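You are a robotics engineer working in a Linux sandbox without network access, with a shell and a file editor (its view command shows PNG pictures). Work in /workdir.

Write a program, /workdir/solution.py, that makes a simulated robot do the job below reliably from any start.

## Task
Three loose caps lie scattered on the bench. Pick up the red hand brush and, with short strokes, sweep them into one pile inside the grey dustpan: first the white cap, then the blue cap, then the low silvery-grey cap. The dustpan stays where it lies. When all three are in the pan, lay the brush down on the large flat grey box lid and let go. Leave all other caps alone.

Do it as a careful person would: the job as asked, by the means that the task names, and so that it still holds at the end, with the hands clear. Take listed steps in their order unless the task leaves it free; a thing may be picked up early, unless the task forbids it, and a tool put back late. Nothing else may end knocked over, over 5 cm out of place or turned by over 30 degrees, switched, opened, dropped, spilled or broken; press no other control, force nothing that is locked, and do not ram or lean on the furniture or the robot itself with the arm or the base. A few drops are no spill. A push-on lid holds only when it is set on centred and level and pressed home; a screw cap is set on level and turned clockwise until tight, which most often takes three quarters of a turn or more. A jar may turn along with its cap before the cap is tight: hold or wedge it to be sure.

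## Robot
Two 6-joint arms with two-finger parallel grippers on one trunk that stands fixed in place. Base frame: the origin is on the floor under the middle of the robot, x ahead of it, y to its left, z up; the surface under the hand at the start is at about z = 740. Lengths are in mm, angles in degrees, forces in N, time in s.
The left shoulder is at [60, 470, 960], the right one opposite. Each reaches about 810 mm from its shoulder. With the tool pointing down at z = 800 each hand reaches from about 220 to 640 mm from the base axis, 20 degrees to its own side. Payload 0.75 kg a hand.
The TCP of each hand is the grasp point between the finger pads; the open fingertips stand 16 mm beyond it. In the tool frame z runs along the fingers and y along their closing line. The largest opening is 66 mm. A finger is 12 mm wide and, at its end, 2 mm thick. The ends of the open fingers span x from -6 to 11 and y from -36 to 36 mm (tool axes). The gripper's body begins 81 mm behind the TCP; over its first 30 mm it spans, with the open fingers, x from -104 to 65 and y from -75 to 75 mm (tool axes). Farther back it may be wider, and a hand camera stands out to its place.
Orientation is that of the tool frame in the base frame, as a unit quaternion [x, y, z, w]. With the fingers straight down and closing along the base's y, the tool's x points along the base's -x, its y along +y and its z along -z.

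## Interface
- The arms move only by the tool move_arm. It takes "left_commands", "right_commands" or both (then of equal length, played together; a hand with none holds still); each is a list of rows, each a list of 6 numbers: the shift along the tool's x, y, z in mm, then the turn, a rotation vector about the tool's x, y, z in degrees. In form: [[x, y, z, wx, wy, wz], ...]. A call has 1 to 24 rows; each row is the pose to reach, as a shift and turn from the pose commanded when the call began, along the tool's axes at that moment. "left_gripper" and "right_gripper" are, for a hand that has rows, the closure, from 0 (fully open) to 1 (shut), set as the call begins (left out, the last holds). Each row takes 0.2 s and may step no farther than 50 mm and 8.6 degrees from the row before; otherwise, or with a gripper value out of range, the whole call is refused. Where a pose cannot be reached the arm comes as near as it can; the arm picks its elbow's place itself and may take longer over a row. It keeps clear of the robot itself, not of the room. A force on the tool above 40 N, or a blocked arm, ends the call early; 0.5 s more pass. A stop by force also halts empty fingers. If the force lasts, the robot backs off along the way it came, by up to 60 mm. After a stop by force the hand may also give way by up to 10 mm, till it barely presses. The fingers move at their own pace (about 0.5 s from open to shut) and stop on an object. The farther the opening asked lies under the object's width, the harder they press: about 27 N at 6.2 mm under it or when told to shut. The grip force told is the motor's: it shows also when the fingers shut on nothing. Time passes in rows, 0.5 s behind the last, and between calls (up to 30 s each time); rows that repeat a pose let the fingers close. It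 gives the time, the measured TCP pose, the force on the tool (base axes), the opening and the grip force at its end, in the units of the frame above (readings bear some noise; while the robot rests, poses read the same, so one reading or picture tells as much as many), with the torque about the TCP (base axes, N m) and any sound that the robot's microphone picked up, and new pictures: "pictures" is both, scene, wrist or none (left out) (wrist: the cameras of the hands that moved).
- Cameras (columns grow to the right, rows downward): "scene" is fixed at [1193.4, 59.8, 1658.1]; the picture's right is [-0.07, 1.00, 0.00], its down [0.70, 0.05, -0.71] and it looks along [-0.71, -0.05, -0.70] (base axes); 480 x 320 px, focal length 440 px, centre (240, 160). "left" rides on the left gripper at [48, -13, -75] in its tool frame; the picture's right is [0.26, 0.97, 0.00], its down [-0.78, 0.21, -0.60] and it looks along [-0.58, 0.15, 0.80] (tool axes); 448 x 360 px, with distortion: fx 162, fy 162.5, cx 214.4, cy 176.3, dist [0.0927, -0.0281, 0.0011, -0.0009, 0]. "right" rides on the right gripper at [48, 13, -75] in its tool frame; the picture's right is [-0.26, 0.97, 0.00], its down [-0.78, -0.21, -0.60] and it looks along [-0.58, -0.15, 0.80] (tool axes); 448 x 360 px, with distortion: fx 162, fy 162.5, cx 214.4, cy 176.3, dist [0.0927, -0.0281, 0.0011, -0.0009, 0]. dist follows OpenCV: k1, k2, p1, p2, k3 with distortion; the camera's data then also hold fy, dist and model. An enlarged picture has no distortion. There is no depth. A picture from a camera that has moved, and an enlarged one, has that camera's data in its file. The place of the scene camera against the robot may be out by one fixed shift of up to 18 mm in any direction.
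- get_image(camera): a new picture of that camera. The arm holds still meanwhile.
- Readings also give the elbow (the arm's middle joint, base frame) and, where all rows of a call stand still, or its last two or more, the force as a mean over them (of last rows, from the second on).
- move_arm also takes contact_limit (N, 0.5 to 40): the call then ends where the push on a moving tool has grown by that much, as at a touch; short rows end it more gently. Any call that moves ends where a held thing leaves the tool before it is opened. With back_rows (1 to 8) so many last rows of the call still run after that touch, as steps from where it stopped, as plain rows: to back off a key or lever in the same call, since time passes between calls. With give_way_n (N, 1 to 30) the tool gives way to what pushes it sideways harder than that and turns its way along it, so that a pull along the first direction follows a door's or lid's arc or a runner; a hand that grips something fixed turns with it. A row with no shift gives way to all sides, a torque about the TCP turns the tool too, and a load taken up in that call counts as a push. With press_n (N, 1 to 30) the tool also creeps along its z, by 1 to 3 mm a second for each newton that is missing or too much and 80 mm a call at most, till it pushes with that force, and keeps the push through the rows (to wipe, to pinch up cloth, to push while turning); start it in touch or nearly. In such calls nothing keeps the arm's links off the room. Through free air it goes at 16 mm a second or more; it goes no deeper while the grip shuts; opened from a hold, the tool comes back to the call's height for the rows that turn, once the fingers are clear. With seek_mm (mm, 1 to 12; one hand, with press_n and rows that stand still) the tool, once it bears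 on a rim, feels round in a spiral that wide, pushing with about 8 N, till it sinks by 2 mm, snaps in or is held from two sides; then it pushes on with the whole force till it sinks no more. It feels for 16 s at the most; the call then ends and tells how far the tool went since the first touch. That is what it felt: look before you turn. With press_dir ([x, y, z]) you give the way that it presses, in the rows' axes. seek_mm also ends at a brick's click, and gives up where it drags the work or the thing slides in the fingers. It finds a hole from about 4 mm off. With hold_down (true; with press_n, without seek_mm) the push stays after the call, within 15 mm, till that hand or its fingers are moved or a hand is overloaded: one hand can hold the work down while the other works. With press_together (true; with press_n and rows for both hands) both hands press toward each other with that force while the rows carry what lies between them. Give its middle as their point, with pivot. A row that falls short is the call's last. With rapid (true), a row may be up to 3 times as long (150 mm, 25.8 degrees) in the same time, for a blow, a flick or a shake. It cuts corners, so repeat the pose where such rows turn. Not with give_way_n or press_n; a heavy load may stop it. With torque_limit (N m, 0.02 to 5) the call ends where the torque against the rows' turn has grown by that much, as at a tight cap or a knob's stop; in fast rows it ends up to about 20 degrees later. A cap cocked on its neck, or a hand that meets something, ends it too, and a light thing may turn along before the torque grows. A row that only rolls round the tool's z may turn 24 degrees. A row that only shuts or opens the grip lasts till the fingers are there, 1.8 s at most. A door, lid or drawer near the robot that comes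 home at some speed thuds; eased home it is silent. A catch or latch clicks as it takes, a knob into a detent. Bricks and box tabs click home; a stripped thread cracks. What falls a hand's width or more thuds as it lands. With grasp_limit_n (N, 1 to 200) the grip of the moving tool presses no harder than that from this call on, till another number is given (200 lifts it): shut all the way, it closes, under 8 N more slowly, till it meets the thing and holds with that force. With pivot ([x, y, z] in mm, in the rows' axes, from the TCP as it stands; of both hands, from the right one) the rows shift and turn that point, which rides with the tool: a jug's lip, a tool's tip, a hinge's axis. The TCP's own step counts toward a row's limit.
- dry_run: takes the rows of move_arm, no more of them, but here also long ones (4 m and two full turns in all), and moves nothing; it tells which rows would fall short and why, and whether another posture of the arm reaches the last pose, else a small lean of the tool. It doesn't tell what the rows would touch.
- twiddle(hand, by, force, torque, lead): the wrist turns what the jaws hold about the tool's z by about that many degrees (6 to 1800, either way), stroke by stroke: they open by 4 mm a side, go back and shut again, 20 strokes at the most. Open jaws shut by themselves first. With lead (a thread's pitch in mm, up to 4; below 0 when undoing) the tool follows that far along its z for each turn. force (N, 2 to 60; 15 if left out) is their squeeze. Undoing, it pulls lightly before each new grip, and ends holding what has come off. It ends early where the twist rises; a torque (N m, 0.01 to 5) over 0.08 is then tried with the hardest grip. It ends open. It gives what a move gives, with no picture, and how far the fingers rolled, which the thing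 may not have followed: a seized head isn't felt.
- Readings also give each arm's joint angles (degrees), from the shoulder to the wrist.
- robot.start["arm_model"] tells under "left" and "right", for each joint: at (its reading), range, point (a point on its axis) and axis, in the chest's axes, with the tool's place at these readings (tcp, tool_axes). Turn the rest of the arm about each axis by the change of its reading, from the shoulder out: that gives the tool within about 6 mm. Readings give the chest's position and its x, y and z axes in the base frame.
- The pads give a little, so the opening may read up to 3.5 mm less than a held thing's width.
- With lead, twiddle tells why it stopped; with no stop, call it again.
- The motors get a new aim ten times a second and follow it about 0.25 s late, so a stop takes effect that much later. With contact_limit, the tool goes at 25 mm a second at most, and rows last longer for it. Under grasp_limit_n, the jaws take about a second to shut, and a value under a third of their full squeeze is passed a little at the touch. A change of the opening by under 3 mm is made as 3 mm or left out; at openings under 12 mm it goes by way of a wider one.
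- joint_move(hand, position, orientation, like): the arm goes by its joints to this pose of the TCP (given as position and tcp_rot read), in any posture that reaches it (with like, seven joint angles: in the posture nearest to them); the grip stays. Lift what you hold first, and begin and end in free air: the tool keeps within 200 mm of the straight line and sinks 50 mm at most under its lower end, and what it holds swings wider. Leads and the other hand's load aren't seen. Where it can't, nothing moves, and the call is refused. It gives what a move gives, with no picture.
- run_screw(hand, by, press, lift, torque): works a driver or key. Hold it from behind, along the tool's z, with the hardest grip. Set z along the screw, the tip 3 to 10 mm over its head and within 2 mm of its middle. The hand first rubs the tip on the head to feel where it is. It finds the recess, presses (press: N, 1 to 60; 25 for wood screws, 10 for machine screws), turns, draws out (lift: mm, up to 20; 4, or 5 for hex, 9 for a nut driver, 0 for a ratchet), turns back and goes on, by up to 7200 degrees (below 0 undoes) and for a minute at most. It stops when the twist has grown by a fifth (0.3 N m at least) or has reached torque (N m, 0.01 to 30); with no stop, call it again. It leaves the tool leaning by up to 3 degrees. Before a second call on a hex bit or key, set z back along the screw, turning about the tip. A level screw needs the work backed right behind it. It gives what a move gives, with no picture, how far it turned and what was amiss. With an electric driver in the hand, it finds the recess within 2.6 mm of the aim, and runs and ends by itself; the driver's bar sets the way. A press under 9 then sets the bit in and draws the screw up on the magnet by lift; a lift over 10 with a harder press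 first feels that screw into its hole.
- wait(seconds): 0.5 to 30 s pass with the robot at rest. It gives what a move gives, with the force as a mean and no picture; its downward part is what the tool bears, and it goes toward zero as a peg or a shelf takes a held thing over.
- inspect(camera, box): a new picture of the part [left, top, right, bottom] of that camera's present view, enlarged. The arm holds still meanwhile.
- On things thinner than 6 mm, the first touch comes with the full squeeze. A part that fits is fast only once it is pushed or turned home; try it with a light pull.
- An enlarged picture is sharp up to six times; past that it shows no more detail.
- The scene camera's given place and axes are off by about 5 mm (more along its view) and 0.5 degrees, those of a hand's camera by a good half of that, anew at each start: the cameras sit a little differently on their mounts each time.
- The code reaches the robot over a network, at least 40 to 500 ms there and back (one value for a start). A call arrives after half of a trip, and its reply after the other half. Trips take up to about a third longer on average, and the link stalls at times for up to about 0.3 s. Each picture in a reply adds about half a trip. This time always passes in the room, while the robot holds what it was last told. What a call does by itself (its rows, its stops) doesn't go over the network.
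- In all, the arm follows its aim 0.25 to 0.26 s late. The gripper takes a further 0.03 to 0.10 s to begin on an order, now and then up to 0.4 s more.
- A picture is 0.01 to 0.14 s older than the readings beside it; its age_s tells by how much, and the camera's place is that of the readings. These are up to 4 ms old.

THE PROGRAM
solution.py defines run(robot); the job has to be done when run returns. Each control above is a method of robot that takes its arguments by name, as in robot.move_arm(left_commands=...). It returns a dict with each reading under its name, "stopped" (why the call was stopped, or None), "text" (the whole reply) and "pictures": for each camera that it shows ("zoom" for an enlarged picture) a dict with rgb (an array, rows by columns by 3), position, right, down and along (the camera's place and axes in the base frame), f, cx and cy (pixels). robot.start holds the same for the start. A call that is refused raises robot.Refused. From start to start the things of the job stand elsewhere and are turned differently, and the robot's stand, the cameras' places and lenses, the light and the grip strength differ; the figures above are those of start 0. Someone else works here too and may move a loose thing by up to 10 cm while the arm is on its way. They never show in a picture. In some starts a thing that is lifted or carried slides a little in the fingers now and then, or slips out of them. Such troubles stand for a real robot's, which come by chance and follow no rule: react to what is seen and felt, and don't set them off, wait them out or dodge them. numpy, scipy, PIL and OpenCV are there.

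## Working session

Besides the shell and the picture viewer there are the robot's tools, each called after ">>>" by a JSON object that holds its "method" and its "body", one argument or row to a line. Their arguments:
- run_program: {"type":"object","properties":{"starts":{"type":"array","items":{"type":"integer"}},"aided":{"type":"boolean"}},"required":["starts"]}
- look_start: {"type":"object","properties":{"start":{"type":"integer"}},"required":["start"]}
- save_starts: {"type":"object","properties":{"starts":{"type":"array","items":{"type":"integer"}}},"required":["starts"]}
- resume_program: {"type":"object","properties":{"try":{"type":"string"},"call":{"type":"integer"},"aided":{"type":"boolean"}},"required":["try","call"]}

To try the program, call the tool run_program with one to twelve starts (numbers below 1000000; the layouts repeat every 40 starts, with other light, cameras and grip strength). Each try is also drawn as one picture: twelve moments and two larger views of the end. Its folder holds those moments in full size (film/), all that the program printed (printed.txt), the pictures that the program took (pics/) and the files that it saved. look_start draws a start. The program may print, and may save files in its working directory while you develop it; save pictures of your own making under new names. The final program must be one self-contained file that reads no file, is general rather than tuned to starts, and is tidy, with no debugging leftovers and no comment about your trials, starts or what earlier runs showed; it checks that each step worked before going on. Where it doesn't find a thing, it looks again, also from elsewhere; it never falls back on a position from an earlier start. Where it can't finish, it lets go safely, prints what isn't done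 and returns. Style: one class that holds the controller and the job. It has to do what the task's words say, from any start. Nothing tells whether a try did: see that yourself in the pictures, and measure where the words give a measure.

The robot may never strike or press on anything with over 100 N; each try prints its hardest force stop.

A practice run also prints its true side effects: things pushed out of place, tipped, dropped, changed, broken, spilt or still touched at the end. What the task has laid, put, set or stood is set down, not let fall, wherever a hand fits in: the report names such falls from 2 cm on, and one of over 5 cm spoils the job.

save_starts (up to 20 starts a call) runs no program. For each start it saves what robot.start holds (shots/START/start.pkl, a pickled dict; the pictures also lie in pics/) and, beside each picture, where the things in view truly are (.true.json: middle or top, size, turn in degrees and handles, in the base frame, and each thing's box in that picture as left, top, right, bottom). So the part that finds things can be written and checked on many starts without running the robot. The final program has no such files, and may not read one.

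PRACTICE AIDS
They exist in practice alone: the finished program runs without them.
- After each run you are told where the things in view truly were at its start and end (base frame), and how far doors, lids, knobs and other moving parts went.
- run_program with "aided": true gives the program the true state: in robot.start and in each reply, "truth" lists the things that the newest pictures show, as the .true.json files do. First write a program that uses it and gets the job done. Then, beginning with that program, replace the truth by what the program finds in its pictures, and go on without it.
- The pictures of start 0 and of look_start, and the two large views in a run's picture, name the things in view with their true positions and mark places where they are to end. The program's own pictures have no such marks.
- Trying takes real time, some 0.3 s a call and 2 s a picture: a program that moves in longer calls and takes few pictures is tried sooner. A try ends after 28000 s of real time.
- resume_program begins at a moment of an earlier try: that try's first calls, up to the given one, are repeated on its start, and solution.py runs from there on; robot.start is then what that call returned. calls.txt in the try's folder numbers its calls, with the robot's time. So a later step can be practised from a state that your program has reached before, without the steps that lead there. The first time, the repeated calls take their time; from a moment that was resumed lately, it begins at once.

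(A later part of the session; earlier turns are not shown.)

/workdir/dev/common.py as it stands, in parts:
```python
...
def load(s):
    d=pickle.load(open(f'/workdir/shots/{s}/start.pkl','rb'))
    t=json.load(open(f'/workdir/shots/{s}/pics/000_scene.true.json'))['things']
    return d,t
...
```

```bash
cd /workdir; ls; ls dev; wc -l dev/*.py; cat solution.py; cat dev/base.py
```

```text
dev
pics
runs
shots
solution.py
start0
__pycache__
base.py
bench.py
camerr.py
common.py
ctl.py
exp.py
hyst.py
hyst2.py
lip.py
mont.py
plan.py
plantest.py
planviz.py
plat.py
slip.py
tops.py
xg.py
   86 dev/base.py
   14 dev/bench.py
   18 dev/camerr.py
   21 dev/common.py
   48 dev/ctl.py
   29 dev/exp.py
   15 dev/hyst.py
   25 dev/hyst2.py
   91 dev/lip.py
   10 dev/mont.py
   98 dev/plan.py
   24 dev/plantest.py
   23 dev/planviz.py
   13 dev/plat.py
   13 dev/slip.py
   16 dev/tops.py
   29 dev/xg.py
  573 total
import sys; sys.path.insert(0,'/workdir/dev')
from xg import *
def run(robot):
    b=X(robot); b.restore('018_start3',32); b.last=np.array([439,70,753.]); b.takex()
    for conf in ((1,95,0,2),(1,60,0,2),(1,118,0,25),(1,118,0,14),(1,95,20,2),(1,95,-20,2),(1,118,-25,25),(1,118,0,2)):
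        b.cycle(conf)
        if b.r['stopped']: break
    b.save()
import numpy as np, pickle, time
from scipy.spatial.transform import Rotation as Rot
SIDE={'left':1.0,'right':-1.0}
UPPER=np.hypot(59.55,300.); BEND=np.arctan2(59.55,300.); FORE=300.; HAND=199.7
def rz(a): c,s=np.cos(a),np.sin(a); return np.array([[c,-s,0],[s,c,0],[0,0,1.]])
def ry(a): c,s=np.cos(a),np.sin(a); return np.array([[c,0,s],[0,1.,0],[-s,0,c]])
def rx(a): c,s=np.cos(a),np.sin(a); return np.array([[1.,0,0],[0,c,-s],[0,s,c]])
def T(p,R):
    M=np.eye(4); M[:3,:3]=R; M[:3,3]=p; return M
def tool(p,yaw,tilt): return T(p,rz(np.radians(yaw))@ry(np.pi-np.radians(tilt)))
def shoulder(h): return np.array([60,470*SIDE[h],960.])
def fk(h,q):
    m=-SIDE[h]; A=rz(m*q[0]); F=A@ry(q[1]+q[2]); R=F@rz(m*q[3])@ry(q[4])@rz(m*q[5])
    return T(shoulder(h)+A@ry(q[1]+BEND)[:,2]*UPPER+F[:,2]*FORE+R[:,2]*HAND,R)
def ik(h,M):
    m=-SIDE[h]; w=M[:3,3]-HAND*M[:3,2]-shoulder(h)
    a=np.arctan2(w[1],w[0]); r=np.hypot(w[0],w[1]); D=np.hypot(r,w[2])
    c=(D*D-UPPER**2-FORE**2)/(2*UPPER*FORE)
    if abs(c)>1: return None
    e=np.arccos(c); s=np.arctan2(r,w[2])-np.arctan2(FORE*np.sin(e),UPPER+FORE*c)
    W=(rz(a)@ry(s+e)).T@M[:3,:3]
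    return np.array([m*a,s-BEND,e+BEND,m*np.arctan2(W[1,2],W[0,2]),np.arccos(np.clip(W[2,2],-1,1)),m*np.arctan2(W[2,1],-W[2,0])])
def dist(A,B): return np.linalg.norm(A[:3,3]-B[:3,3]), np.degrees(Rot.from_matrix(A[:3,:3].T@B[:3,:3]).magnitude())
def proj(p,P):
    d=np.array(P,float)-p['position']; z=d@p['along']
    return np.stack([p['cx']+p['f']*(d@p['right'])/z, p['cy']+p['f']*(d@p['down'])/z],-1)
class Base:
    def __init__(s,robot):
        s.robot=robot; s.r=robot.start; s.log=[]
        s.cmd={h:s.read(h) for h in SIDE}
        s.scene=robot.start['pictures'].get('scene')
    def read(s,h): return T(s.r[h+'_position'],Rot.from_quat(s.r[h+'_tcp_rot']).as_matrix())
    def play(s,paths,**kw):
        n=max(len(p) for p in paths.values())
        paths={h:p+[p[-1]]*(n-len(p)) for h,p in paths.items()}
        pics=kw.pop('pictures',None)
        for i in range(0,n,20):
            a={}
            for h,p in paths.items():
                I=np.linalg.inv(s.cmd[h]); rows=[]
                for M in p[i:i+20]:
                    D=I@M; rows.append([float(x) for x in np.r_[D[:3,3],np.degrees(Rot.from_matrix(D[:3,:3]).as_rotvec())]])
                a[h+'_commands']=rows; s.cmd[h]=p[i:i+20][-1]
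            if pics and i+20>=n: a['pictures']=pics
            s.r=s.robot.move_arm(**a,**kw)
            s.log.append(dict(r=s.r,cmd=dict(s.cmd)))
            if s.r['stopped']:
                print('STOP',s.r['stopped'])
                for h in paths: s.cmd[h]=s.read(h)
                break
        return s.r
    def line(s,h,M,mm=30,deg=6,A=None):
        A=s.cmd[h] if A is None else A; d,a=dist(A,M); n=int(max(1,np.ceil(d/mm),np.ceil(a/deg)))
        w=Rot.from_matrix(A[:3,:3].T@M[:3,:3]).as_rotvec()
        return [T(A[:3,3]+(M[:3,3]-A[:3,3])*t,A[:3,:3]@Rot.from_rotvec(w*t).as_matrix()) for t in np.arange(1,n+1)/n]
    def swing(s,h,M,mm=45,deg=8):
        a,b=ik(h,s.cmd[h]),ik(h,M); n=1
        while True:
            P=[fk(h,a+(b-a)*t) for t in np.arange(n+1)/n]
            d=np.array([dist(x,y) for x,y in zip(P,P[1:])]).max(0)
            k=max(d[0]/mm,d[1]/deg)
            if k<=1: return P[1:]
            n=max(n+1,int(n*k))
    def park(s,h): return fk(h,np.radians([-70,-15,95,0,100,0]))
    def err(s,h):
        M=s.read(h); C=s.cmd[h]
        return 'lag',np.round(M[:3,3]-C[:3,3],1),np.round(np.degrees(Rot.from_matrix(M[:3,:3]@C[:3,:3].T).as_rotvec()),1),'F',s.r[h+'_wrist_force']
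    def zoom(s,P,k=4):
        u,v=proj(s.scene,P); w,h=480/k,320/k
        l=int(np.clip(u-w/2,0,480-w)); t=int(np.clip(v-h/2,0,320-h))
        r=s.robot.inspect(camera='scene',box=[l,t,int(l+w),int(t+h)])
        s.log.append(dict(r=r,cmd=dict(s.cmd)))
        return r
    def truth(s,name,r=None):
        r=r or s.r
        return [t for t in r.get('truth',[]) if t['name']==name]
    def save(s): pickle.dump(dict(start=s.robot.start,log=s.log),open('log.pkl','wb'))
    def settle(s,h,M,n=2,**kw):
        for i in range(n):
            N=s.read(h); C=s.cmd[h]
            s.play({h:s.line(h,T(C[:3,3]+M[:3,3]-N[:3,3],M[:3,:3]@N[:3,:3].T@C[:3,:3]))},**(kw if i==n-1 else {}))
    def brush(s,r=None):
        t=s.truth('hand brush',r)
        if not t: return None
        t=t[0]; c=np.array(t['centre']); hd=np.array(t['handles'][0]); d=c-hd
        return dict(c=c,h=hd,yaw=t['yaw'],tilt=t['tilt'],foot=t['foot_top_z'][0],pitch=round(float(np.degrees(np.arcsin(d[2]/np.linalg.norm(d))+np.arctan2(24,85))),1))
```

```bash
cd /workdir; cat dev/hyst2.py dev/ctl.py dev/common.py
```

```text
from base import *
from common import load
from scipy.optimize import least_squares
np.set_printoptions(precision=2,suppress=True,linewidth=200)
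def grav(h,q):
    m=-SIDE[h]; A=rz(m*q[0]); F=A@ry(q[1]+q[2]); G=F@rz(m*q[3]); R=G@ry(q[4])@rz(m*q[5])
    e=A@ry(q[1]+BEND)[:,2]*UPPER; w=e+F[:,2]*FORE
    ms=[(0.8,e*0.6),(0.8,e+F[:,2]*150),(0.9,w+R@[-15,0,85])]
    piv=[np.zeros(3),np.zeros(3),e,e,w,w]; ax=[np.array([0,0,m]),A[:,1],A[:,1],m*F[:,2],G[:,1],m*R[:,2]]; st=[0,0,1,2,2,2]
    return np.array([sum(ax[j]@np.cross(p-piv[j],[0,0,-9.81e-3*k]) for k,p in ms[st[j]:]) for j in range(6)])
if __name__=='__main__':
  for s in (2,3):
    out=pickle.load(open(f'/workdir/runs/007_start{s}/hyst.pkl','rb')); d,_=load(s)
    for h in SIDE:
        M0=T(d[h+'_position'],Rot.from_quat(d[h+'_tcp_rot']).as_matrix())
        qm=np.array([np.delete(r[h+'_joint angles'],2) for k,c,r in out]); G=np.array([grav(h,q) for q in np.radians(qm)])
        def f(x):
            D=T(M0[:3,3]+x[:3],Rot.from_rotvec(np.radians(x[3:6])).as_matrix()@M0[:3,:3])@np.linalg.inv(M0)
            qc=np.degrees([ik(h,D@c[h]) for k,c,r in out])
            b=x[6:12]+x[12:18]*np.abs(G); mid=qc+x[18:24]*G
            pred=np.clip(qm[:-1],mid[1:]-b[1:],mid[1:]+b[1:])
            return np.r_[(pred-qm[1:]).ravel(),x[12:24]*0.1]
        r=least_squares(f,np.r_[np.zeros(6),np.ones(6)*0.2,np.zeros(12)],loss='soft_l1',f_scale=0.2)
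        print(s,h,'cmd0',r.x[:6],'nominal rot',np.degrees(Rot.from_matrix(ry(np.pi)@M0[:3,:3].T).as_rotvec()))
        print('   b0',r.x[6:12],'b1',r.x[12:18],'g',r.x[18:24],'rms',r.fun[:-12].reshape(-1,6).std(0),'G',np.abs(G).mean(0))
from base import *
from hyst2 import grav
B0=np.radians([0.17,0.58,0.5,0.2,0.22,0.24]); B1=np.radians([0,0.075,0,0.05,0.1,0]); SAG=np.radians([0,0.165,0.09,0.6,0.4,0])
class Ctl(Base):
    def __init__(s,robot):
        super().__init__(robot)
        s.bias={h:np.zeros(6) for h in SIDE}; s.want={h:s.read(h) for h in SIDE}; s.inn=[]
        for h in SIDE:
            q=s.q(h); s.cmd[h]=fk(h,q-SAG*grav(h,q))
    def q(s,h): return ik(h,s.read(h))
    def go(s,paths,**kw):
        rows={}; fin={}; mm,dg=(149,25) if kw.get('rapid') else (49,8.5)
        for h,P in paths.items():
            q=s.q(h); G=grav(h,q); st=np.clip((ik(h,s.cmd[h])+SAG*G+s.bias[h]-q)/(B0+B1*abs(G)),-1,1)
            C=s.cmd[h]; out=[]
            for i,M in enumerate(P):
                n=ik(h,M); G=grav(h,n); st=np.clip(st+(n-q)/np.radians(0.08),-1,1)
                if i==0:
                    G0=grav(h,q); N=fk(h,q-SAG*G0-s.bias[h]+st*(B0+B1*abs(G0))*0.9); out+=s.line(h,N,mm,dg,C); C=N
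                N=fk(h,n-SAG*G-s.bias[h]+st*(B0+B1*abs(G))); out+=s.line(h,N,mm,dg,C); C=N; q=n
            rows[h]=out; fin[h]=(q,st); s.want[h]=P[-1]
        s.play(rows,**kw)
        if not s.r['stopped']:
            for h,(q,st) in fin.items():
                e=s.q(h)-q; s.inn.append((h,np.degrees(e),s.read(h)[:3,3]-s.want[h][:3,3]))
                s.bias[h]+=0.5*np.clip(e,-0.01,0.01)*(abs(st)>0.99)
        return s.r
    def to(s,h,M,mm=25,deg=5,**kw): return s.go({h:s.line(h,M,mm,deg,s.read(h))},**kw)
    def arc(s,h,M,mm=42,deg=7.5):
        def split(X):
            w=X[:3,3]-HAND*X[:3,2]-shoulder(h); th=np.arctan2(w[1],w[0]); psi=np.arctan2(-X[0,1],X[1,1])
            return np.array([np.hypot(w[0],w[1]),th,w[2],(psi-th+np.pi)%(2*np.pi)-np.pi]),rz(-psi)@X[:3,:3]
        (a,Ra),(b,Rb)=split(s.read(h)),split(M); w=Rot.from_matrix(Ra.T@Rb).as_rotvec(); n=1
        def at(t):
            r,th,z,psi=a+(b-a)*t; R=rz(th+psi)@Ra@Rot.from_rotvec(w*t).as_matrix()
            return T(shoulder(h)+[r*np.cos(th),r*np.sin(th),z]+HAND*R[:,2],R)
        while True:
            P=[at(t) for t in np.arange(n+1)/n]
            d=np.array([dist(x,y) for x,y in zip(P,P[1:])]).max(0); k=max(d[0]/mm,d[1]/deg)
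            if k<=1: return P[1:]
            n=max(n+1,int(n*k))
    def fly(s,h,M,**kw): return s.go({h:s.arc(h,M)},**kw)
    def grip(s,h,v,**kw): return s.play({h:[s.cmd[h]]*3},**{h+'_gripper':v},**kw)
    def miss(s,h):
        M=s.read(h); C=s.want[h]
        return np.round(M[:3,3]-C[:3,3],1),np.round(np.degrees(Rot.from_matrix(M[:3,:3]@C[:3,:3].T).as_rotvec()),1)
def up(M,z): return T(M[:3,3]+[0,0,z],M[:3,:3])
def uv(a): return np.array([np.cos(np.radians(a)),np.sin(np.radians(a)),0])
import pickle, json, numpy as np, cv2
from PIL import Image
def load(s):
    d=pickle.load(open(f'/workdir/shots/{s}/start.pkl','rb'))
    t=json.load(open(f'/workdir/shots/{s}/pics/000_scene.true.json'))['things']
    return d,t
def project(pic,P):
    P=np.asarray(P,float)
    d=P-np.asarray(pic['position'])
    z=d@np.asarray(pic['along']); z=np.where(z>1,z,1)
    x=d@np.asarray(pic['right'])/z; y=d@np.asarray(pic['down'])/z
    if 'dist' in pic and pic['dist'] is not None:
        k1,k2,p1,p2,k3=pic['dist']; r2=np.minimum(x*x+y*y,4)
        g=1+k1*r2+k2*r2*r2+k3*r2**3
        x,y=x*g+2*p1*x*y+p2*(r2+2*x*x), y*g+p1*(r2+2*y*y)+2*p2*x*y
    return np.stack([pic['cx']+pic['f']*x,pic['cy']+pic.get('fy',pic['f'])*y],-1)
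def top(pic,x0,x1,y0,y1,res,z=740):
    xs=np.arange(x1,x0,-res); ys=np.arange(y1,y0,-res)
    X,Y=np.meshgrid(xs,ys,indexing='ij')
    uv=project(pic,np.stack([X,Y,np.full_like(X,z)],-1)).astype(np.float32)-0.5
    return cv2.remap(pic['rgb'],uv[...,0],uv[...,1],cv2.INTER_CUBIC)
```

```bash
cd /workdir; cat dev/plan.py dev/plantest.py
```

```text
import numpy as np, cv2, time
from base import *
BENCH=740.; CAP_R=29.; PAN_DEPTH=236.; PAN_HALF=122.5; PLATFORM_X=175.
def unit(a): return np.array([np.cos(a),np.sin(a)])
def grip_pose(grip): return tool([grip[0],0,grip[2]],0,grip[1])
def outline(grip):
    G=grip_pose(grip)
    pts=[(x,0,z,r) for x in (-8,20,48,75,100,124) for z,r in ((0,17),(50,19))]+[(x,0,52,12) for x in (-45,-75,-105,-132)]
    pts+=[(*(G@[x,y,z,1])[:3],r) for x,y,z,r in ((0,21,16,8),(0,-21,16,8),(58,25,-72,14),(58,-25,-72,14),(30,72,-81,10),(30,-72,-81,10))]
    return np.array(pts)
def brush_pose(cap,d,side,along,roll,pitch):
    reach=CAP_R+14+26*np.tan(max(0,-roll)); head=d-side*np.pi/2
    p=cap+(136-along)*unit(head)-reach*unit(d)
    return T([*p,BENCH+14*abs(np.sin(roll))],rz(head)@rx(side*roll)@ry(pitch))@T([-136,0,0],np.eye(3))
class Planner:
    def maps(s,cap,name):
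        s.x0=cap[0]-10*np.round((cap[0]-200)/10); s.y0=cap[1]-10*np.round((cap[1]+260)/10)
        s.nx,s.ny=71,96; s.pad=72
        X,Y=np.meshgrid(s.x0+5*(np.arange(2*s.nx+2*s.pad)-s.pad),s.y0+5*(np.arange(2*s.ny+2*s.pad)-s.pad),indexing='ij')
        P=np.stack([X,Y],-1); s.P=P
        depth=(P-s.pan[:2])@unit(s.pan[2]); lat=(P-s.pan[:2])@unit(s.pan[2]+np.pi/2); s.depth,s.lat=depth,lat
        H=np.zeros_like(X)
        body=(depth>0)&(depth<PAN_DEPTH+2)&(abs(lat)<PAN_HALF+1)
        H[body&((abs(lat)>PAN_HALF-7)|(depth>PAN_DEPTH-8))]=1; H*=12+52*np.clip(depth/PAN_DEPTH,0,1)
        H[(depth>PAN_DEPTH)&(depth<343)&(abs(lat)<14)]=60
        u=(P-s.lid[:2])@unit(s.lid[2]); v=(P-s.lid[:2])@unit(s.lid[2]+np.pi/2)
        H[(abs(u)<159)&(abs(v)<119)]=18
        loose=np.zeros_like(body)
        for n,c in s.caps.items():
            if n!=name:
                m=np.linalg.norm(P-c,axis=-1)<CAP_R; H[m]=np.maximum(H[m],26); loose|=m
        far=lambda m:5*cv2.distanceTransform((~m).astype(np.uint8),cv2.DIST_L2,5)-2.5
        s.levels=np.array([0,18,27,35,43,51,59]); s.free=[far(H>z) for z in s.levels]
        s.plat=(X-PLATFORM_X).astype(np.float32)
        edge=np.minimum(X-s.bench[0],s.bench[1]-Y)-6
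        s.room_out=np.minimum(far((H>0)|body)-CAP_R,edge).astype(np.float32)
        s.room_in=np.minimum(far((H>0)&~(loose&body))-CAP_R,edge).astype(np.float32)
        rel=P-shoulder(s.hand)[:2]; s.rad=np.linalg.norm(rel,axis=-1).astype(np.float32); s.radial=(rel/np.maximum(s.rad,1)[...,None]).astype(np.float32)
        s.fore=(np.pi/2+np.arccos(np.clip(s.rad/604,0,1))).astype(np.float32); s.cf,s.sf=np.cos(s.fore),np.sin(s.fore)
    def at(s,m,o):
        i,j=s.pad+int(round(o[0]/5)),s.pad+int(round(o[1]/5))
        return m[i:i+2*s.nx:2,j:j+2*s.ny:2]
    def clearance(s,B,grip,pts):
        W=pts[:,:3]@B[:3,:3].T+B[:3,3]; c=np.full((s.nx,s.ny),40,np.float32)
        for (x,y,z),r in zip(W,pts[:,3]):
            z-=BENCH+6
            if z<64: np.minimum(c,s.at(s.free[max(0,np.searchsorted(s.levels,z,'right')-1)],(x,y))-r,out=c)
        hi=W[:,2]>BENCH+25; k=np.argmin((W[:,0]-pts[:,3])[hi]); np.minimum(c,s.at(s.plat,W[hi][k])-pts[hi,3][k],out=c)
        M=B@grip_pose(grip); z=M[:3,2]; w=M[:3,3]-HAND*z
        k=M[:3,3]-55*z; np.minimum(c,(s.at(s.plat,k)-np.sqrt(max(0,68**2-max(0,k[2]-833)**2)))*2,out=c)
        r=s.at(s.rad,w); e=s.at(s.radial,w)
        np.minimum(c,(np.sqrt(596**2-(w[2]-960)**2)-r)*2,out=c)
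        zr=e[...,0]*z[0]+e[...,1]*z[1]
        bend=zr*s.at(s.cf,w)-z[2]*s.at(s.sf,w)
        ok=(bend>0.2)&(r>220)&(e[...,0]*B[0,0]+e[...,1]*B[1,0]>-0.85)
        return np.where(ok,c,-1)
    def strokes(s,grip):
        pts=outline(grip); out=[]
        pen=lambda c:np.where(c<3,np.inf,2*(np.maximum(0,30-c)/20)**2)
        def shift(m,o,fill):
            i,j=int(round(o[0]/10)),int(round(o[1]/10)); n=np.full_like(m,fill)
            n[max(0,-i):s.nx-max(0,i),max(0,-j):s.ny-max(0,j)]=m[max(0,i):s.nx-max(0,-i),max(0,j):s.ny-max(0,-j)]
            return n
        s.shift=shift
        for k in range(-11,13):
            d=s.pan[2]+np.radians(15*k); u=unit(d); room=s.room_in if abs(k)<=3 else s.room_out
            confs=[(side,along,np.radians(roll),np.radians(pitch)) for side in (1,-1) for along,pitch in ((10,0),(60,0),(95,0),(118,0),(118,25)) for roll in (0,14,-14,28,-28)]
            C=np.stack([s.clearance(brush_pose(np.zeros(2),d,*c),grip,pts) for c in confs],-1)
            extra=np.array([0.9*c[2]**2+0.1*(c[1]!=60)+0.3*(c[1]>100)+0.5*(c[3]>0) for c in confs],np.float32)
            C=np.minimum(np.minimum(C,shift(C,-18*u,-1)),40) if False else C
            run=np.minimum(C,shift(C,-18*u,-1)); path=np.full((s.nx,s.ny),40,np.float32)
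            for L in range(20,141,20):
                run=np.minimum(run,shift(C,L*u,-1)); path=np.minimum(path,s.at(room,L*u))
                c=pen(run)+extra; best=c.argmin(-1)
                cost=np.take_along_axis(c,best[...,None],-1)[...,0]+pen(path)+1+L/200+(L/140)**2*0.4
                if abs(k)<=3:
                    d0,d1=s.at(s.depth,(0,0)),s.at(s.depth,L*u); mouth=abs(s.at(s.lat,L*u))<PAN_HALF
                    cost=cost+np.where(mouth&(d0<-20)&(d1>-36),np.where(d1<-8,np.inf,0.35*k*k),0)
                out.append((d,L,cost.astype(np.float32),best,confs))
        return out
    def values(s,strokes,V):
        for it in range(40):
            old=V.copy()
            for d,L,cost,_,_ in strokes: V=np.minimum(V,cost+s.shift(V,L*unit(d),np.inf))
            if np.array_equal(old,V): break
        return V
    def goal(s,slot):
        d,l=s.at(s.depth,(0,0)),s.at(s.lat,(0,0))
        return np.where((d>70)&(d<200)&(abs(l)<88),((d-slot[0])**2+(l-slot[1])**2)/400,np.inf).astype(np.float32)
    def route(s,cap,strokes,V,G):
        i,j=int(round((cap[0]-s.x0)/10)),int(round((cap[1]-s.y0)/10)); R=[]
        while np.isfinite(V[i,j]) and V[i,j]<G[i,j] and len(R)<30:
            best=None
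            for d,L,cost,b,confs in strokes:
                a,c=i+int(round(L*np.cos(d)/10)),j+int(round(L*np.sin(d)/10))
                if 0<=a<s.nx and 0<=c<s.ny and (best is None or cost[i,j]+V[a,c]<best[0]): best=(cost[i,j]+V[a,c],d,L,confs[b[i,j]],a,c,cost[i,j])
            R.append((np.array([s.x0+10*i,s.y0+10*j]),)+best[1:4]+(best[6],)); i,j=best[4:6]
        return R
import sys
from plan import *
from common import load
LEFT=[460,516,448,456,496,520,520,536,548,432,480,456,496,532,660,440,428,445,516,496,510,560,540,484,364,608,576,544,600,475,508,444,536,556,540,484,455,412,508,564]
FRONT=[214,230,190,180,226,182,246,238,182,186,226,160,190,178,230,186,170,174,194,206,190,194,194,238,218,198,200,194,190,198,190,178,200,230,194,180,198,184,190,182]
def world(n):
    d,t=load(n); g=lambda k:[x for x in t if x['name']==k]
    p=Planner(); p.hand='left'; P=g('dustpan')[0]; a=np.radians(P['yaw'])
    p.pan=np.r_[np.array(P['centre'][:2])+171.5*unit(a),a+np.pi]
    l=g('packing box lid')[0]; p.lid=np.r_[l['centre'][:2],np.radians(l['yaw'])]
    r=sorted(g('ribbed cap'),key=lambda c:-c['centre'][0]); p.caps=dict(white=np.array(r[0]['centre'][:2]),blue=np.array(r[1]['centre'][:2]),grey=np.array(g('short-shot cap')[0]['centre'][:2]))
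    p.bench=(min(FRONT[n],p.caps['grey'][0]-16),LEFT[n]); return p
GR=dict(M=(5,25,50),L=(-10,34,50),X=(-45,40,57))
SL=dict(white=(140,0),blue=(90,-30),grey=(90,30))
if __name__=='__main__':
  for n in map(int,sys.argv[1:]):
    p=world(n); o=f'{n:2d}'; t=time.time()
    for name in SL:
        c=p.caps[name]; p.maps(c,name); G=p.goal(SL[name]); o+=' | '
        for k,g in GR.items():
            S=p.strokes(g); V=p.values(S,G); R=p.route(c,S,V,G); v=V[int(round((c[0]-p.x0)/10)),int(round((c[1]-p.y0)/10))]
            o+=f'{k}{v:3.0f}/{len(R):<2d} '
        p.caps[name]=p.pan[:2]+SL[name][0]*unit(p.pan[2])+SL[name][1]*unit(p.pan[2]+np.pi/2)
    print(o,f'{time.time()-t:.0f}s',flush=True)
```

```bash
cd /workdir; cat dev/lip.py dev/xg.py dev/bench.py
```

```text
from exp import *
class Lip(Exp):
    capi=2
    def restore(s,run,call):
        L=pickle.load(open(f'/workdir/runs/{run}/log.pkl','rb'))['log']
        s.cmd=dict(L[call-1]['cmd']); s.TI=25
        s.scene=pickle.load(open(f'/workdir/runs/{run}/log.pkl','rb'))['start']['pictures']['scene']
    def raw(s,d,steps,**kw):
        C=s.cmd[s.h]; P=[T(C[:3,3]+d*x,C[:3,:3]) for x in np.cumsum(steps)]
        return s.play({s.h:P},**kw)
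    def state(s):
        r=s.tr(); B=s.brush(r); p=s.truth('dustpan',r)[0]; c=s.cap(r); cc=np.array(c['centre'])
        return B,p,cc,171.5-(rz(-np.radians(p['yaw']))@(cc-p['centre']))[0]
    def pose(s,p,head,roll=0):
        M=tool(p,head,s.TI); return T(p,Rot.from_rotvec(np.radians(roll)*uv(head)).as_matrix()@M[:3,:3])
    def lower(s,p,head,z,roll=0):
        h=s.h; M=s.read(h)
        s.to(h,T([M[0,3],M[1,3],865],M[:3,:3]))
        p=np.array([p[0],p[1],s.zt+z]); G=s.pose(p,head,roll)
        s.to(h,up(G,865-p[2])); s.to(h,up(G,10),15); B=s.brush(s.tr()); 
        s.zt=s.read(h)[2,3]-(B['foot']-740); s.TI+=np.clip(-B['pitch'],-3,3)*0.7
        p[2]=s.zt+z; G=s.pose(p,head,roll); s.to(h,G,15)
        return G
    def trial(s,v,z,gap,run=15,ang=0,roll=0,rise=6,upto=45):
        h=s.h; B,p,c,lip=s.state(); a=p['yaw']+180; d=uv(a); head=a-90
        if lip>-15:
            G=s.lower(c+d*62-uv(head)*28,head,11)
            s.to(h,T(G[:3,3]-d*(22+lip+29+gap),G[:3,:3]),15)
            B,p,c,lip=s.state()
        head+=ang
        G=s.lower(c-uv(a+ang)*(32+run)-uv(head)*28,head,z,roll)
        B,p,c,lip0=s.state(); L=run+upto-lip0
        n=int(np.ceil(L/v)); C=s.cmd[h]; P=[]
        for i in range(1,n+1):
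            x=min(i*v,L); P.append(T(C[:3,3]+d*x+[0,0,rise*np.clip((x-run+lip0+20)/65,0,1)],C[:3,:3]))
        s.play({h:P},rapid=v>49)
        B1,p1,c1,lip=s.state()
        print(f'v{v} z{z} gap{-lip0-29:.0f} run{run} ang{ang} roll{roll}: foot {B["foot"]:.0f}>{B1["foot"]:.0f} pitch {B["pitch"]} pan moved {np.linalg.norm(np.subtract(p1["centre"],p["centre"])):.0f} lip {lip:.0f} capz {c1[2]:.0f} tilt {s.cap(s.log[-1]["r"])["tilt"]}')
        return np.array(p1['centre'])
    def stage(s,c,to,zt):
        h=s.h; c=np.array(c,float); 
        a=np.degrees(np.arctan2(c[1]-470,c[0]-60))
        G=tool([*(c[:2]+27*uv(a+90)[:2]),zt],a,15)
        s.fly(h,up(G,90),left_gripper=0.45); s.to(h,up(G,15)); s.to(h,G,10); s.grip(h,1.0); s.to(h,up(G,50))
        G=tool([*(np.array(to)+27*uv(a+90)[:2]),zt+2],a,15)
        s.to(h,up(G,50)); s.to(h,G,12); s.grip(h,0.5); s.to(h,up(G,120)); s.grip(h,0)
        s.last=np.array([*to,750.])
    def trial2(s,v,z,gap,run=15,ang=0,roll=0,rise=6,upto=45):
        h=s.h; B,p,c,lip=s.state(); a=p['yaw']+180; d=uv(a); head=a-90
        if lip>-20-gap:
            G=s.lower(c+d*55-uv(head)*40,head,11)
            s.to(h,T(G[:3,3]-d*(13+lip+29+gap),G[:3,:3]),20)
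            B,p,c,lip=s.state()
        head+=ang
        G=s.lower(c-uv(a+ang)*(43+run)-uv(head)*40,head,z,roll)
        B,p,c,lip0=s.state(); L=run+upto-lip0
        n=int(np.ceil(L/v)); C=G; P=[]
        for i in range(1,n+1):
            x=L-(n-i)*v; P.append(T(C[:3,3]+d*x+[0,0,rise*np.clip((x-run+lip0+20)/65,0,1)],C[:3,:3]))
        s.go({h:P},rapid=v>44)
        B1,p1,c1,lip=s.state()
        print(f'v{v} z{z} gap{-lip0-29:.0f} run{run} ang{ang} roll{roll} to{upto}: foot {B["foot"]:.0f}>{B1["foot"]:.0f} pan {np.linalg.norm(np.subtract(p1["centre"],p["centre"])):.0f} lip {lip:.0f} tilt {s.cap(s.log[-1]["r"])["tilt"]} deep {s.read(h)[2,3]-B1["c"][2]:.0f}')
        return np.array(p1['centre'])
    def bring(s,to,yaw2,dz=12):
        h='right'; B=s.brush(s.tr()); yaw=B['yaw']
        s.go({'left':s.arc('left',s.park('left'))})
        G=tool(B['c']+uv(yaw)*30+[0,0,dz],yaw,0)
        s.fly(h,up(G,100)); s.to(h,up(G,20)); s.to(h,G,10); print(s.miss(h))
        s.grip(h,1.0); s.to(h,up(G,80)); print('lift',s.brush(s.tr()))
        G=tool([*to,779+dz],yaw2,0); s.fly(h,up(G,80)); s.to(h,up(G,15)); B=s.brush(s.tr()); print(B)
        G=up(G,15+738-B['foot']); s.to(h,G,8); print('down',s.brush(s.tr()))
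        s.grip(h,0.38); print('cage',s.brush(s.tr())); s.grip(h,0); s.to(h,up(G,100)); print('free',s.brush(s.tr()))
        s.go({'right':s.arc('right',s.park('right'))}); s.r['truth']=s.tr()['truth']
    def pecks(s,pat,z=5,gap=20,roll=0,n=5,tag=''):
        h=s.h; B,p,c,lip=s.state(); a=p['yaw']+180; d=uv(a); head=a-90
        if lip>-33-gap:
            G=s.lower(c+d*57-uv(head)*40,head,11)
            s.to(h,T(G[:3,3]-d*(15+lip+29+gap+12),G[:3,:3]),20)
            B,p,c,lip=s.state()
        G=s.lower(c-d*(55+42*np.sin(np.radians(roll)))-uv(head)*40,head,z,roll)
        B,p,c,lip=s.state()
        G=T(G[:3,3]+d*(12-29-gap-lip),G[:3,:3]); s.to(h,G,12); B,p,c,lip=s.state()
        G=T(G[:3,3]+d*(-29-lip),G[:3,:3]); out=f'{tag}{pat} z{z} roll{roll} gap{-29-lip:.0f} foot{B["foot"]:.0f}:'
        at=lambda x:T(G[:3,3]+d*x,G[:3,:3])
        for i in range(n):
            s.to(h,at(pat[0]),30)
            s.go({h:[at(x) for x in pat[1:]]},rapid=True)
            B1,p1,c1,lip=s.state(); out+=f' ({lip:.0f},{np.linalg.norm(np.subtract(p1["centre"],p["centre"])):.0f})'; p=p1
            if lip>-24 and s.cap(s.log[-1]['r'])['tilt']<13: out+=' OK'; break
        print(out)
        return np.array(p1['centre'])
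from lip import *
from plan import brush_pose, grip_pose, unit
class X(Lip):
    grip0=(-45,40,57)
    def takex(s):
        h=s.h; B=s.brush(s.tr()); yaw=B['yaw']; p=B['c']+uv(yaw)*-44; p[2]=797
        G=tool(p,yaw,40); s.fly(h,up(G,90)); s.to(h,up(G,20)); s.to(h,G,10); s.grip(h,1.0); s.to(h,up(G,90),pictures='wrist'); print('took',s.r['left_gripper_width'],s.brush(s.tr())['pitch'])
    def tp(s,c,d,side,along,roll,pitch,sink=5):
        M=brush_pose(np.array(c[:2]),d,side,along,np.radians(roll),np.radians(pitch))@grip_pose(s.grip0)
        return T(M[:3,3],M[:3,:3]@ry(np.radians(sink)))
    def push(s,d,L,conf,v=25,back=22):
        h=s.h; B,p,c,lip=s.state(); u=np.r_[unit(d),0]; G=s.tp(c,d,*conf); A=T(G[:3,3]-u*back,G[:3,:3])
        M=s.read(h); s.to(h,up(M,max(1,(895 if M[2,3]<860 else 940)-M[2,3])),30); s.fly(h,up(A,75)); s.to(h,A,20); B0=s.brush(s.tr())
        E=T(G[:3,3]+u*L,G[:3,:3]); s.to(h,E,v); B,p1,c1,lip=s.state(); e=rz(-d)@(c1-c)
        s.info=f'{conf} L{L:.0f}: went {e[0]-L:.0f},{e[1]:.0f} rel {(rz(-np.radians(B["yaw"]))@(c1-B["c"]))[:2]} pitch {B0["pitch"]}>{B["pitch"]} foot {B0["foot"]:.0f}>{B["foot"]:.0f} pan {np.linalg.norm(np.subtract(p1["centre"],p["centre"])):.0f}'
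        return E,lip
    def cycle(s,conf,e=16):
        h=s.h; B,p,c,lip=s.state(); d=np.radians(p['yaw']+180); u=np.r_[unit(d),0]
        if lip>-55:
            s.push(d+np.pi,lip+72,(-1,95,0,2)); print('   pull',s.info); B,p,c,lip=s.state()
        E,lip=s.push(d,-46-lip,conf); print('stage',s.info); B,p,c,lip=s.state()
        G=T(E[:3,3]+u*(-29-lip),E[:3,:3]); at=lambda x:T(G[:3,3]+u*x,G[:3,:3]); out=f'   gap {-29-lip:.0f}'
        for i in range(4):
            s.to(h,at(-50),30); s.go({h:[at(e)]},rapid=True)
            B1,p1,c1,lip=s.state(); out+=f' ({lip:.0f},{np.linalg.norm(np.subtract(p1["centre"],p["centre"])):.0f})'; p=p1
            if lip>-22 and s.cap(s.log[-1]['r'])['tilt']<13: break
        else: print(out,'FAIL'); return
        s.to(h,at(e+110),25); B1,p1,c1,lip=s.state()
        print(out,f'in {lip:.0f} pan {np.linalg.norm(np.subtract(p1["centre"],p["centre"])):.0f}')
from common import *
from scipy.ndimage import gaussian_filter
out={}
for s in range(40):
    d,t=load(s); res=4.
    pic=d['pictures']['scene']
    im=top(pic,100,1050,-950,800,res).astype(np.float32)
    ok=im.sum(2)>0; ok=cv2.erode(ok.astype(np.uint8),np.ones((7,7)))>0
    L=np.log(gaussian_filter(im,(1,1,0))+10)
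    gy=np.linalg.norm(np.gradient(L,axis=1),axis=2)*ok; gx=np.linalg.norm(np.gradient(L,axis=0),axis=2)*ok
    xs=np.arange(1050,100,-res); ys=np.arange(800,-950,-res)
    py=np.minimum(gy,0.08)[(xs>250)&(xs<880)].mean(0); px=np.minimum(gx,0.08)[:,(ys>-450)&(ys<350)].mean(1)
    f=lambda p,v,a,b:(int(v[np.argmax(p*((v>a)&(v<b)))]),round(float(np.max(p*((v>a)&(v<b)))),3))
    print(s,'left',f(py,ys,330,700),'right',f(py,ys,-950,-550),'front',f(px,xs,160,260),'far',f(px,xs,860,990))
```

View /workdir/start0/pics/000_scene.png

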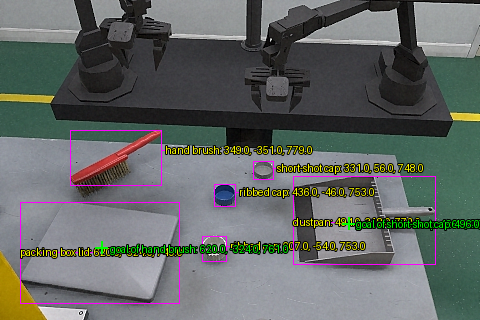

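```bash
cd /workdir; ls pics runs | tr '\n' ' '; cat dev/tops.py dev/mont.py dev/exp.py dev/planviz.py; cat shots/0/pics/000_scene.true.json | python3 -c "
import json,sys
for t in json.load(sys.stdin)['things']: print(t)"
```

```text
pics: h.png m0.png m1.png m2.png m3.png t0.png t1.png z.png  runs: 002_start1 004_start0 004_start33 005_start0 005_start1 005_start10 005_start25 006_start7 007_start2 007_start3 008_start10 008_start4 009_start34 010_start34 011_start34 012_start34 013_start34 014_start34 015_start34 016_start34 017_start3 018_start3 019_start3 020_start3 021_start3 022_start3 023_start3 024_start3 025_start3 from common import *
for k in range(2):
    tiles=[]
    for s in range(k*20,k*20+20):
        d,t=load(s); res=3.5
        im=top(d['pictures']['scene'],100,1050,-750,800,res).copy()
        px=lambda x,y:(int((800-y)/res),int((1050-x)/res))
        for x in range(100,1050,100):
            for y in range(-700,800,100): cv2.circle(im,px(x,y),1,(255,255,0),-1)
        for sy,c in((470,(0,255,0)),(-470,(255,128,0))): cv2.circle(im,px(60,sy),int(690/res),c,1)
        cv2.putText(im,str(s),(5,20),0,0.7,(255,255,255),2)
        tiles.append(im)
    Image.fromarray(np.vstack([np.hstack(tiles[i*4:i*4+4]) for i in range(5)])).save(f'/workdir/pics/t{k}.png')
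for s in range(40):
    d,t=load(s)
    print(s,[(x['name'],x['centre'],x['handles']) for x in t if 'size' not in x])
import sys,glob
from PIL import Image, ImageDraw
run=sys.argv[1]; cols=int(sys.argv[2]); fs=[]
for a in sys.argv[3:]: fs+=sorted(glob.glob(f'/workdir/runs/{run}/pics/{a}*.png'))
ims=[Image.open(f).convert('RGB') for f in fs]
w=max(i.size[0] for i in ims);h=max(i.size[1] for i in ims)
M=Image.new('RGB',(w*cols,h*((len(ims)+cols-1)//cols)))
for k,i in enumerate(ims):
    ImageDraw.Draw(i).text((2,2),fs[k].split('/')[-1],fill=(255,255,0)); M.paste(i,((k%cols)*w,(k//cols)*h))
M.save('/workdir/pics/z.png')
from ctl import *
np.set_printoptions(precision=0,suppress=True,linewidth=200)
class Exp(Ctl):
    h='left'; capi=1
    def tr(s): return s.zoom([450,100,740],1.01)
    def cap(s,r):
        c=s.truth('ribbed cap',r)+s.truth('short-shot cap',r)
        if not hasattr(s,'last'): s.last=np.array(c[s.capi]['centre'])
        t=min(c,key=lambda t:np.linalg.norm(t['centre']-s.last)); s.last=np.array(t['centre']); return t
    def rep(s,n):
        r=s.tr(); B=s.brush(r); p=s.truth('dustpan',r)[0]; c=s.cap(r); cc=np.array(c['centre'])
        if B: print(n,'miss',s.miss(s.h)[0],'tilt',B['tilt'],B['pitch'],'foot',int(B['foot']),'zc',int(B['c'][2]),'pan',np.array(p['centre']),int(p['yaw']),'cap',cc,c['tilt'],'rel',(rz(-np.radians(B['yaw']))@(cc-B['c']))[:2],'lip',int(171.5-(rz(-np.radians(p['yaw']))@(cc-p['centre']))[0]))
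        return r
    def take(s,off,TI,dz=22):
        h=s.h; B=s.brush(); yaw=B['yaw']; s.TI=TI
        s.go({'right':s.arc('right',s.park('right'))})
        G=tool(B['c']+uv(yaw)*off+[0,0,dz],yaw,TI)
        s.fly(h,up(G,100),pictures='wrist'); s.to(h,G); s.to(h,G,pictures='wrist')
        s.grip(h,1.0,pictures='wrist'); s.rep('shut')
        s.to(h,up(G,80),pictures='wrist'); s.rep('lift')
    def stroke(s,d,head,L,z,c=None,steps=3,back=60,along=30):
        h=s.h
        if c is None: c=np.array(s.cap(s.tr())['centre'])
        p=c-uv(d)*back-uv(head)*along; p[2]=801+z
        G=tool(p,head,s.TI)
        s.fly(h,up(G,70)); s.to(h,up(G,12),15); B=s.brush(s.tr()); G=up(G,np.clip(740+z+12-B['foot'],-15,15)); s.to(h,G,15,pictures='wrist'); s.rep('down')
        for i in range(steps):
            G=T(G[:3,3]+uv(d)*L/steps,G[:3,:3]); s.to(h,G,12,pictures='wrist'); s.rep(' push')
        s.to(h,T(G[:3,3]-uv(d)*15+[0,0,70],G[:3,:3]))
import sys
from plantest import *
from PIL import Image
tiles=[]
for a in sys.argv[1:]:
    n,name,k=a.split(':'); p=world(int(n))
    for m in SL:
        if m==name: break
        p.caps[m]=p.pan[:2]+SL[m][0]*unit(p.pan[2])+SL[m][1]*unit(p.pan[2]+np.pi/2)
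    c=p.caps[name]; p.maps(c,name); G=p.goal(SL[name]); S=p.strokes(GR[k]); V=p.values(S,G); R=p.route(c,S,V,G)
    res=2.; px=lambda q:(int((680-q[1])/res),int((920-q[0])/res)); im=np.full((400,470,3),255,np.uint8)
    for i in range(p.nx):
        for j in range(p.ny):
            v=V[i,j]; cv2.circle(im,px((p.x0+10*i,p.y0+10*j)),3,(255,220,220) if not np.isfinite(v) else (int(255-min(v,60)*3),255,int(255-min(v,60)*3)),-1)
    for q in p.P[p.free[0]<0]: cv2.circle(im,px(q),1,(0,0,0),-1)
    cv2.line(im,px((0,p.bench[1])),px((1000,p.bench[1])),(0,0,255)); cv2.line(im,px((175,-500)),px((175,900)),(0,0,0))
    for q,d,L,cf,cost in R:
        cv2.circle(im,px(q),14,(0,0,255)); cv2.line(im,px(q),px(q+L*unit(d)),(0,0,255),2); B=brush_pose(q,d,*cf)
        cv2.line(im,px((B@[136,0,0,1])),px(B@[-20,0,0,1]),(255,0,0) if cf[3]==0 else (255,150,0),2); cv2.putText(im,f'{cost:.0f}',px(q),0,0.4,(0,0,0))
    print(a,[(int(np.degrees(d-p.pan[2])),L,cf[0],cf[1],int(np.degrees(cf[2])),int(np.degrees(cf[3]))) for q,d,L,cf,cost in R])
    cv2.putText(im,a,(5,15),0,0.5,(0,0,0)); tiles.append(im)
while len(tiles)%3: tiles.append(tiles[0]*0)
Image.fromarray(np.vstack([np.hstack(tiles[i:i+3]) for i in range(0,len(tiles),3)])).save('/workdir/pics/z.png')
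{'name': 'hand brush', 'centre': [349.0, -351.0, 779.0], 'size': [284.0, 36.0, 78.0], 'yaw': -46.0, 'tilt': 0, 'foot_top_z': [740.0, 818.0], 'handles': [[290.0, -290.0, 803.0]], 'box': [70, 130, 161, 185]}
{'name': 'ribbed cap', 'centre': [607.0, -54.0, 753.0], 'size': [58.0, 58.0, 26.0], 'yaw': -121.0, 'tilt': 0, 'foot_top_z': [740.0, 766.0], 'box': [202, 236, 226, 261]}
{'name': 'dustpan', 'centre': [494.0, 318.0, 772.0], 'size': [343.0, 245.0, 64.0], 'yaw': -87.0, 'tilt': 0, 'foot_top_z': [740.0, 804.0], 'handles': [[489.0, 436.0, 789.0]], 'box': [293, 176, 435, 264]}
{'name': 'ribbed cap', 'centre': [436.0, -46.0, 753.0], 'size': [58.0, 58.0, 26.0], 'yaw': 19.0, 'tilt': 0, 'foot_top_z': [740.0, 766.0], 'box': [214, 184, 235, 206]}
{'name': 'short-shot cap', 'centre': [331.0, 56.0, 748.0], 'size': [58.0, 58.0, 17.0], 'yaw': 116.0, 'tilt': 0, 'foot_top_z': [740.0, 757.0], 'box': [253, 161, 273, 179]}
{'name': 'packing box lid', 'centre': [620.0, -324.0, 749.0], 'size': [318.0, 238.0, 18.0], 'yaw': 85.0, 'tilt': 0, 'foot_top_z': [740.0, 758.0], 'box': [20, 202, 179, 303]}
{'name': 'left bench drawer', 'centre': [383.0, 100.0, 616.0], 'handles': [[207.0, 100.0, 640.0]], 'moves': 'slides', 'axis': [-1.0, 0.0, 0.0], 'now': 0.0, 'shut_open': [0.0, 360.0]}
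```

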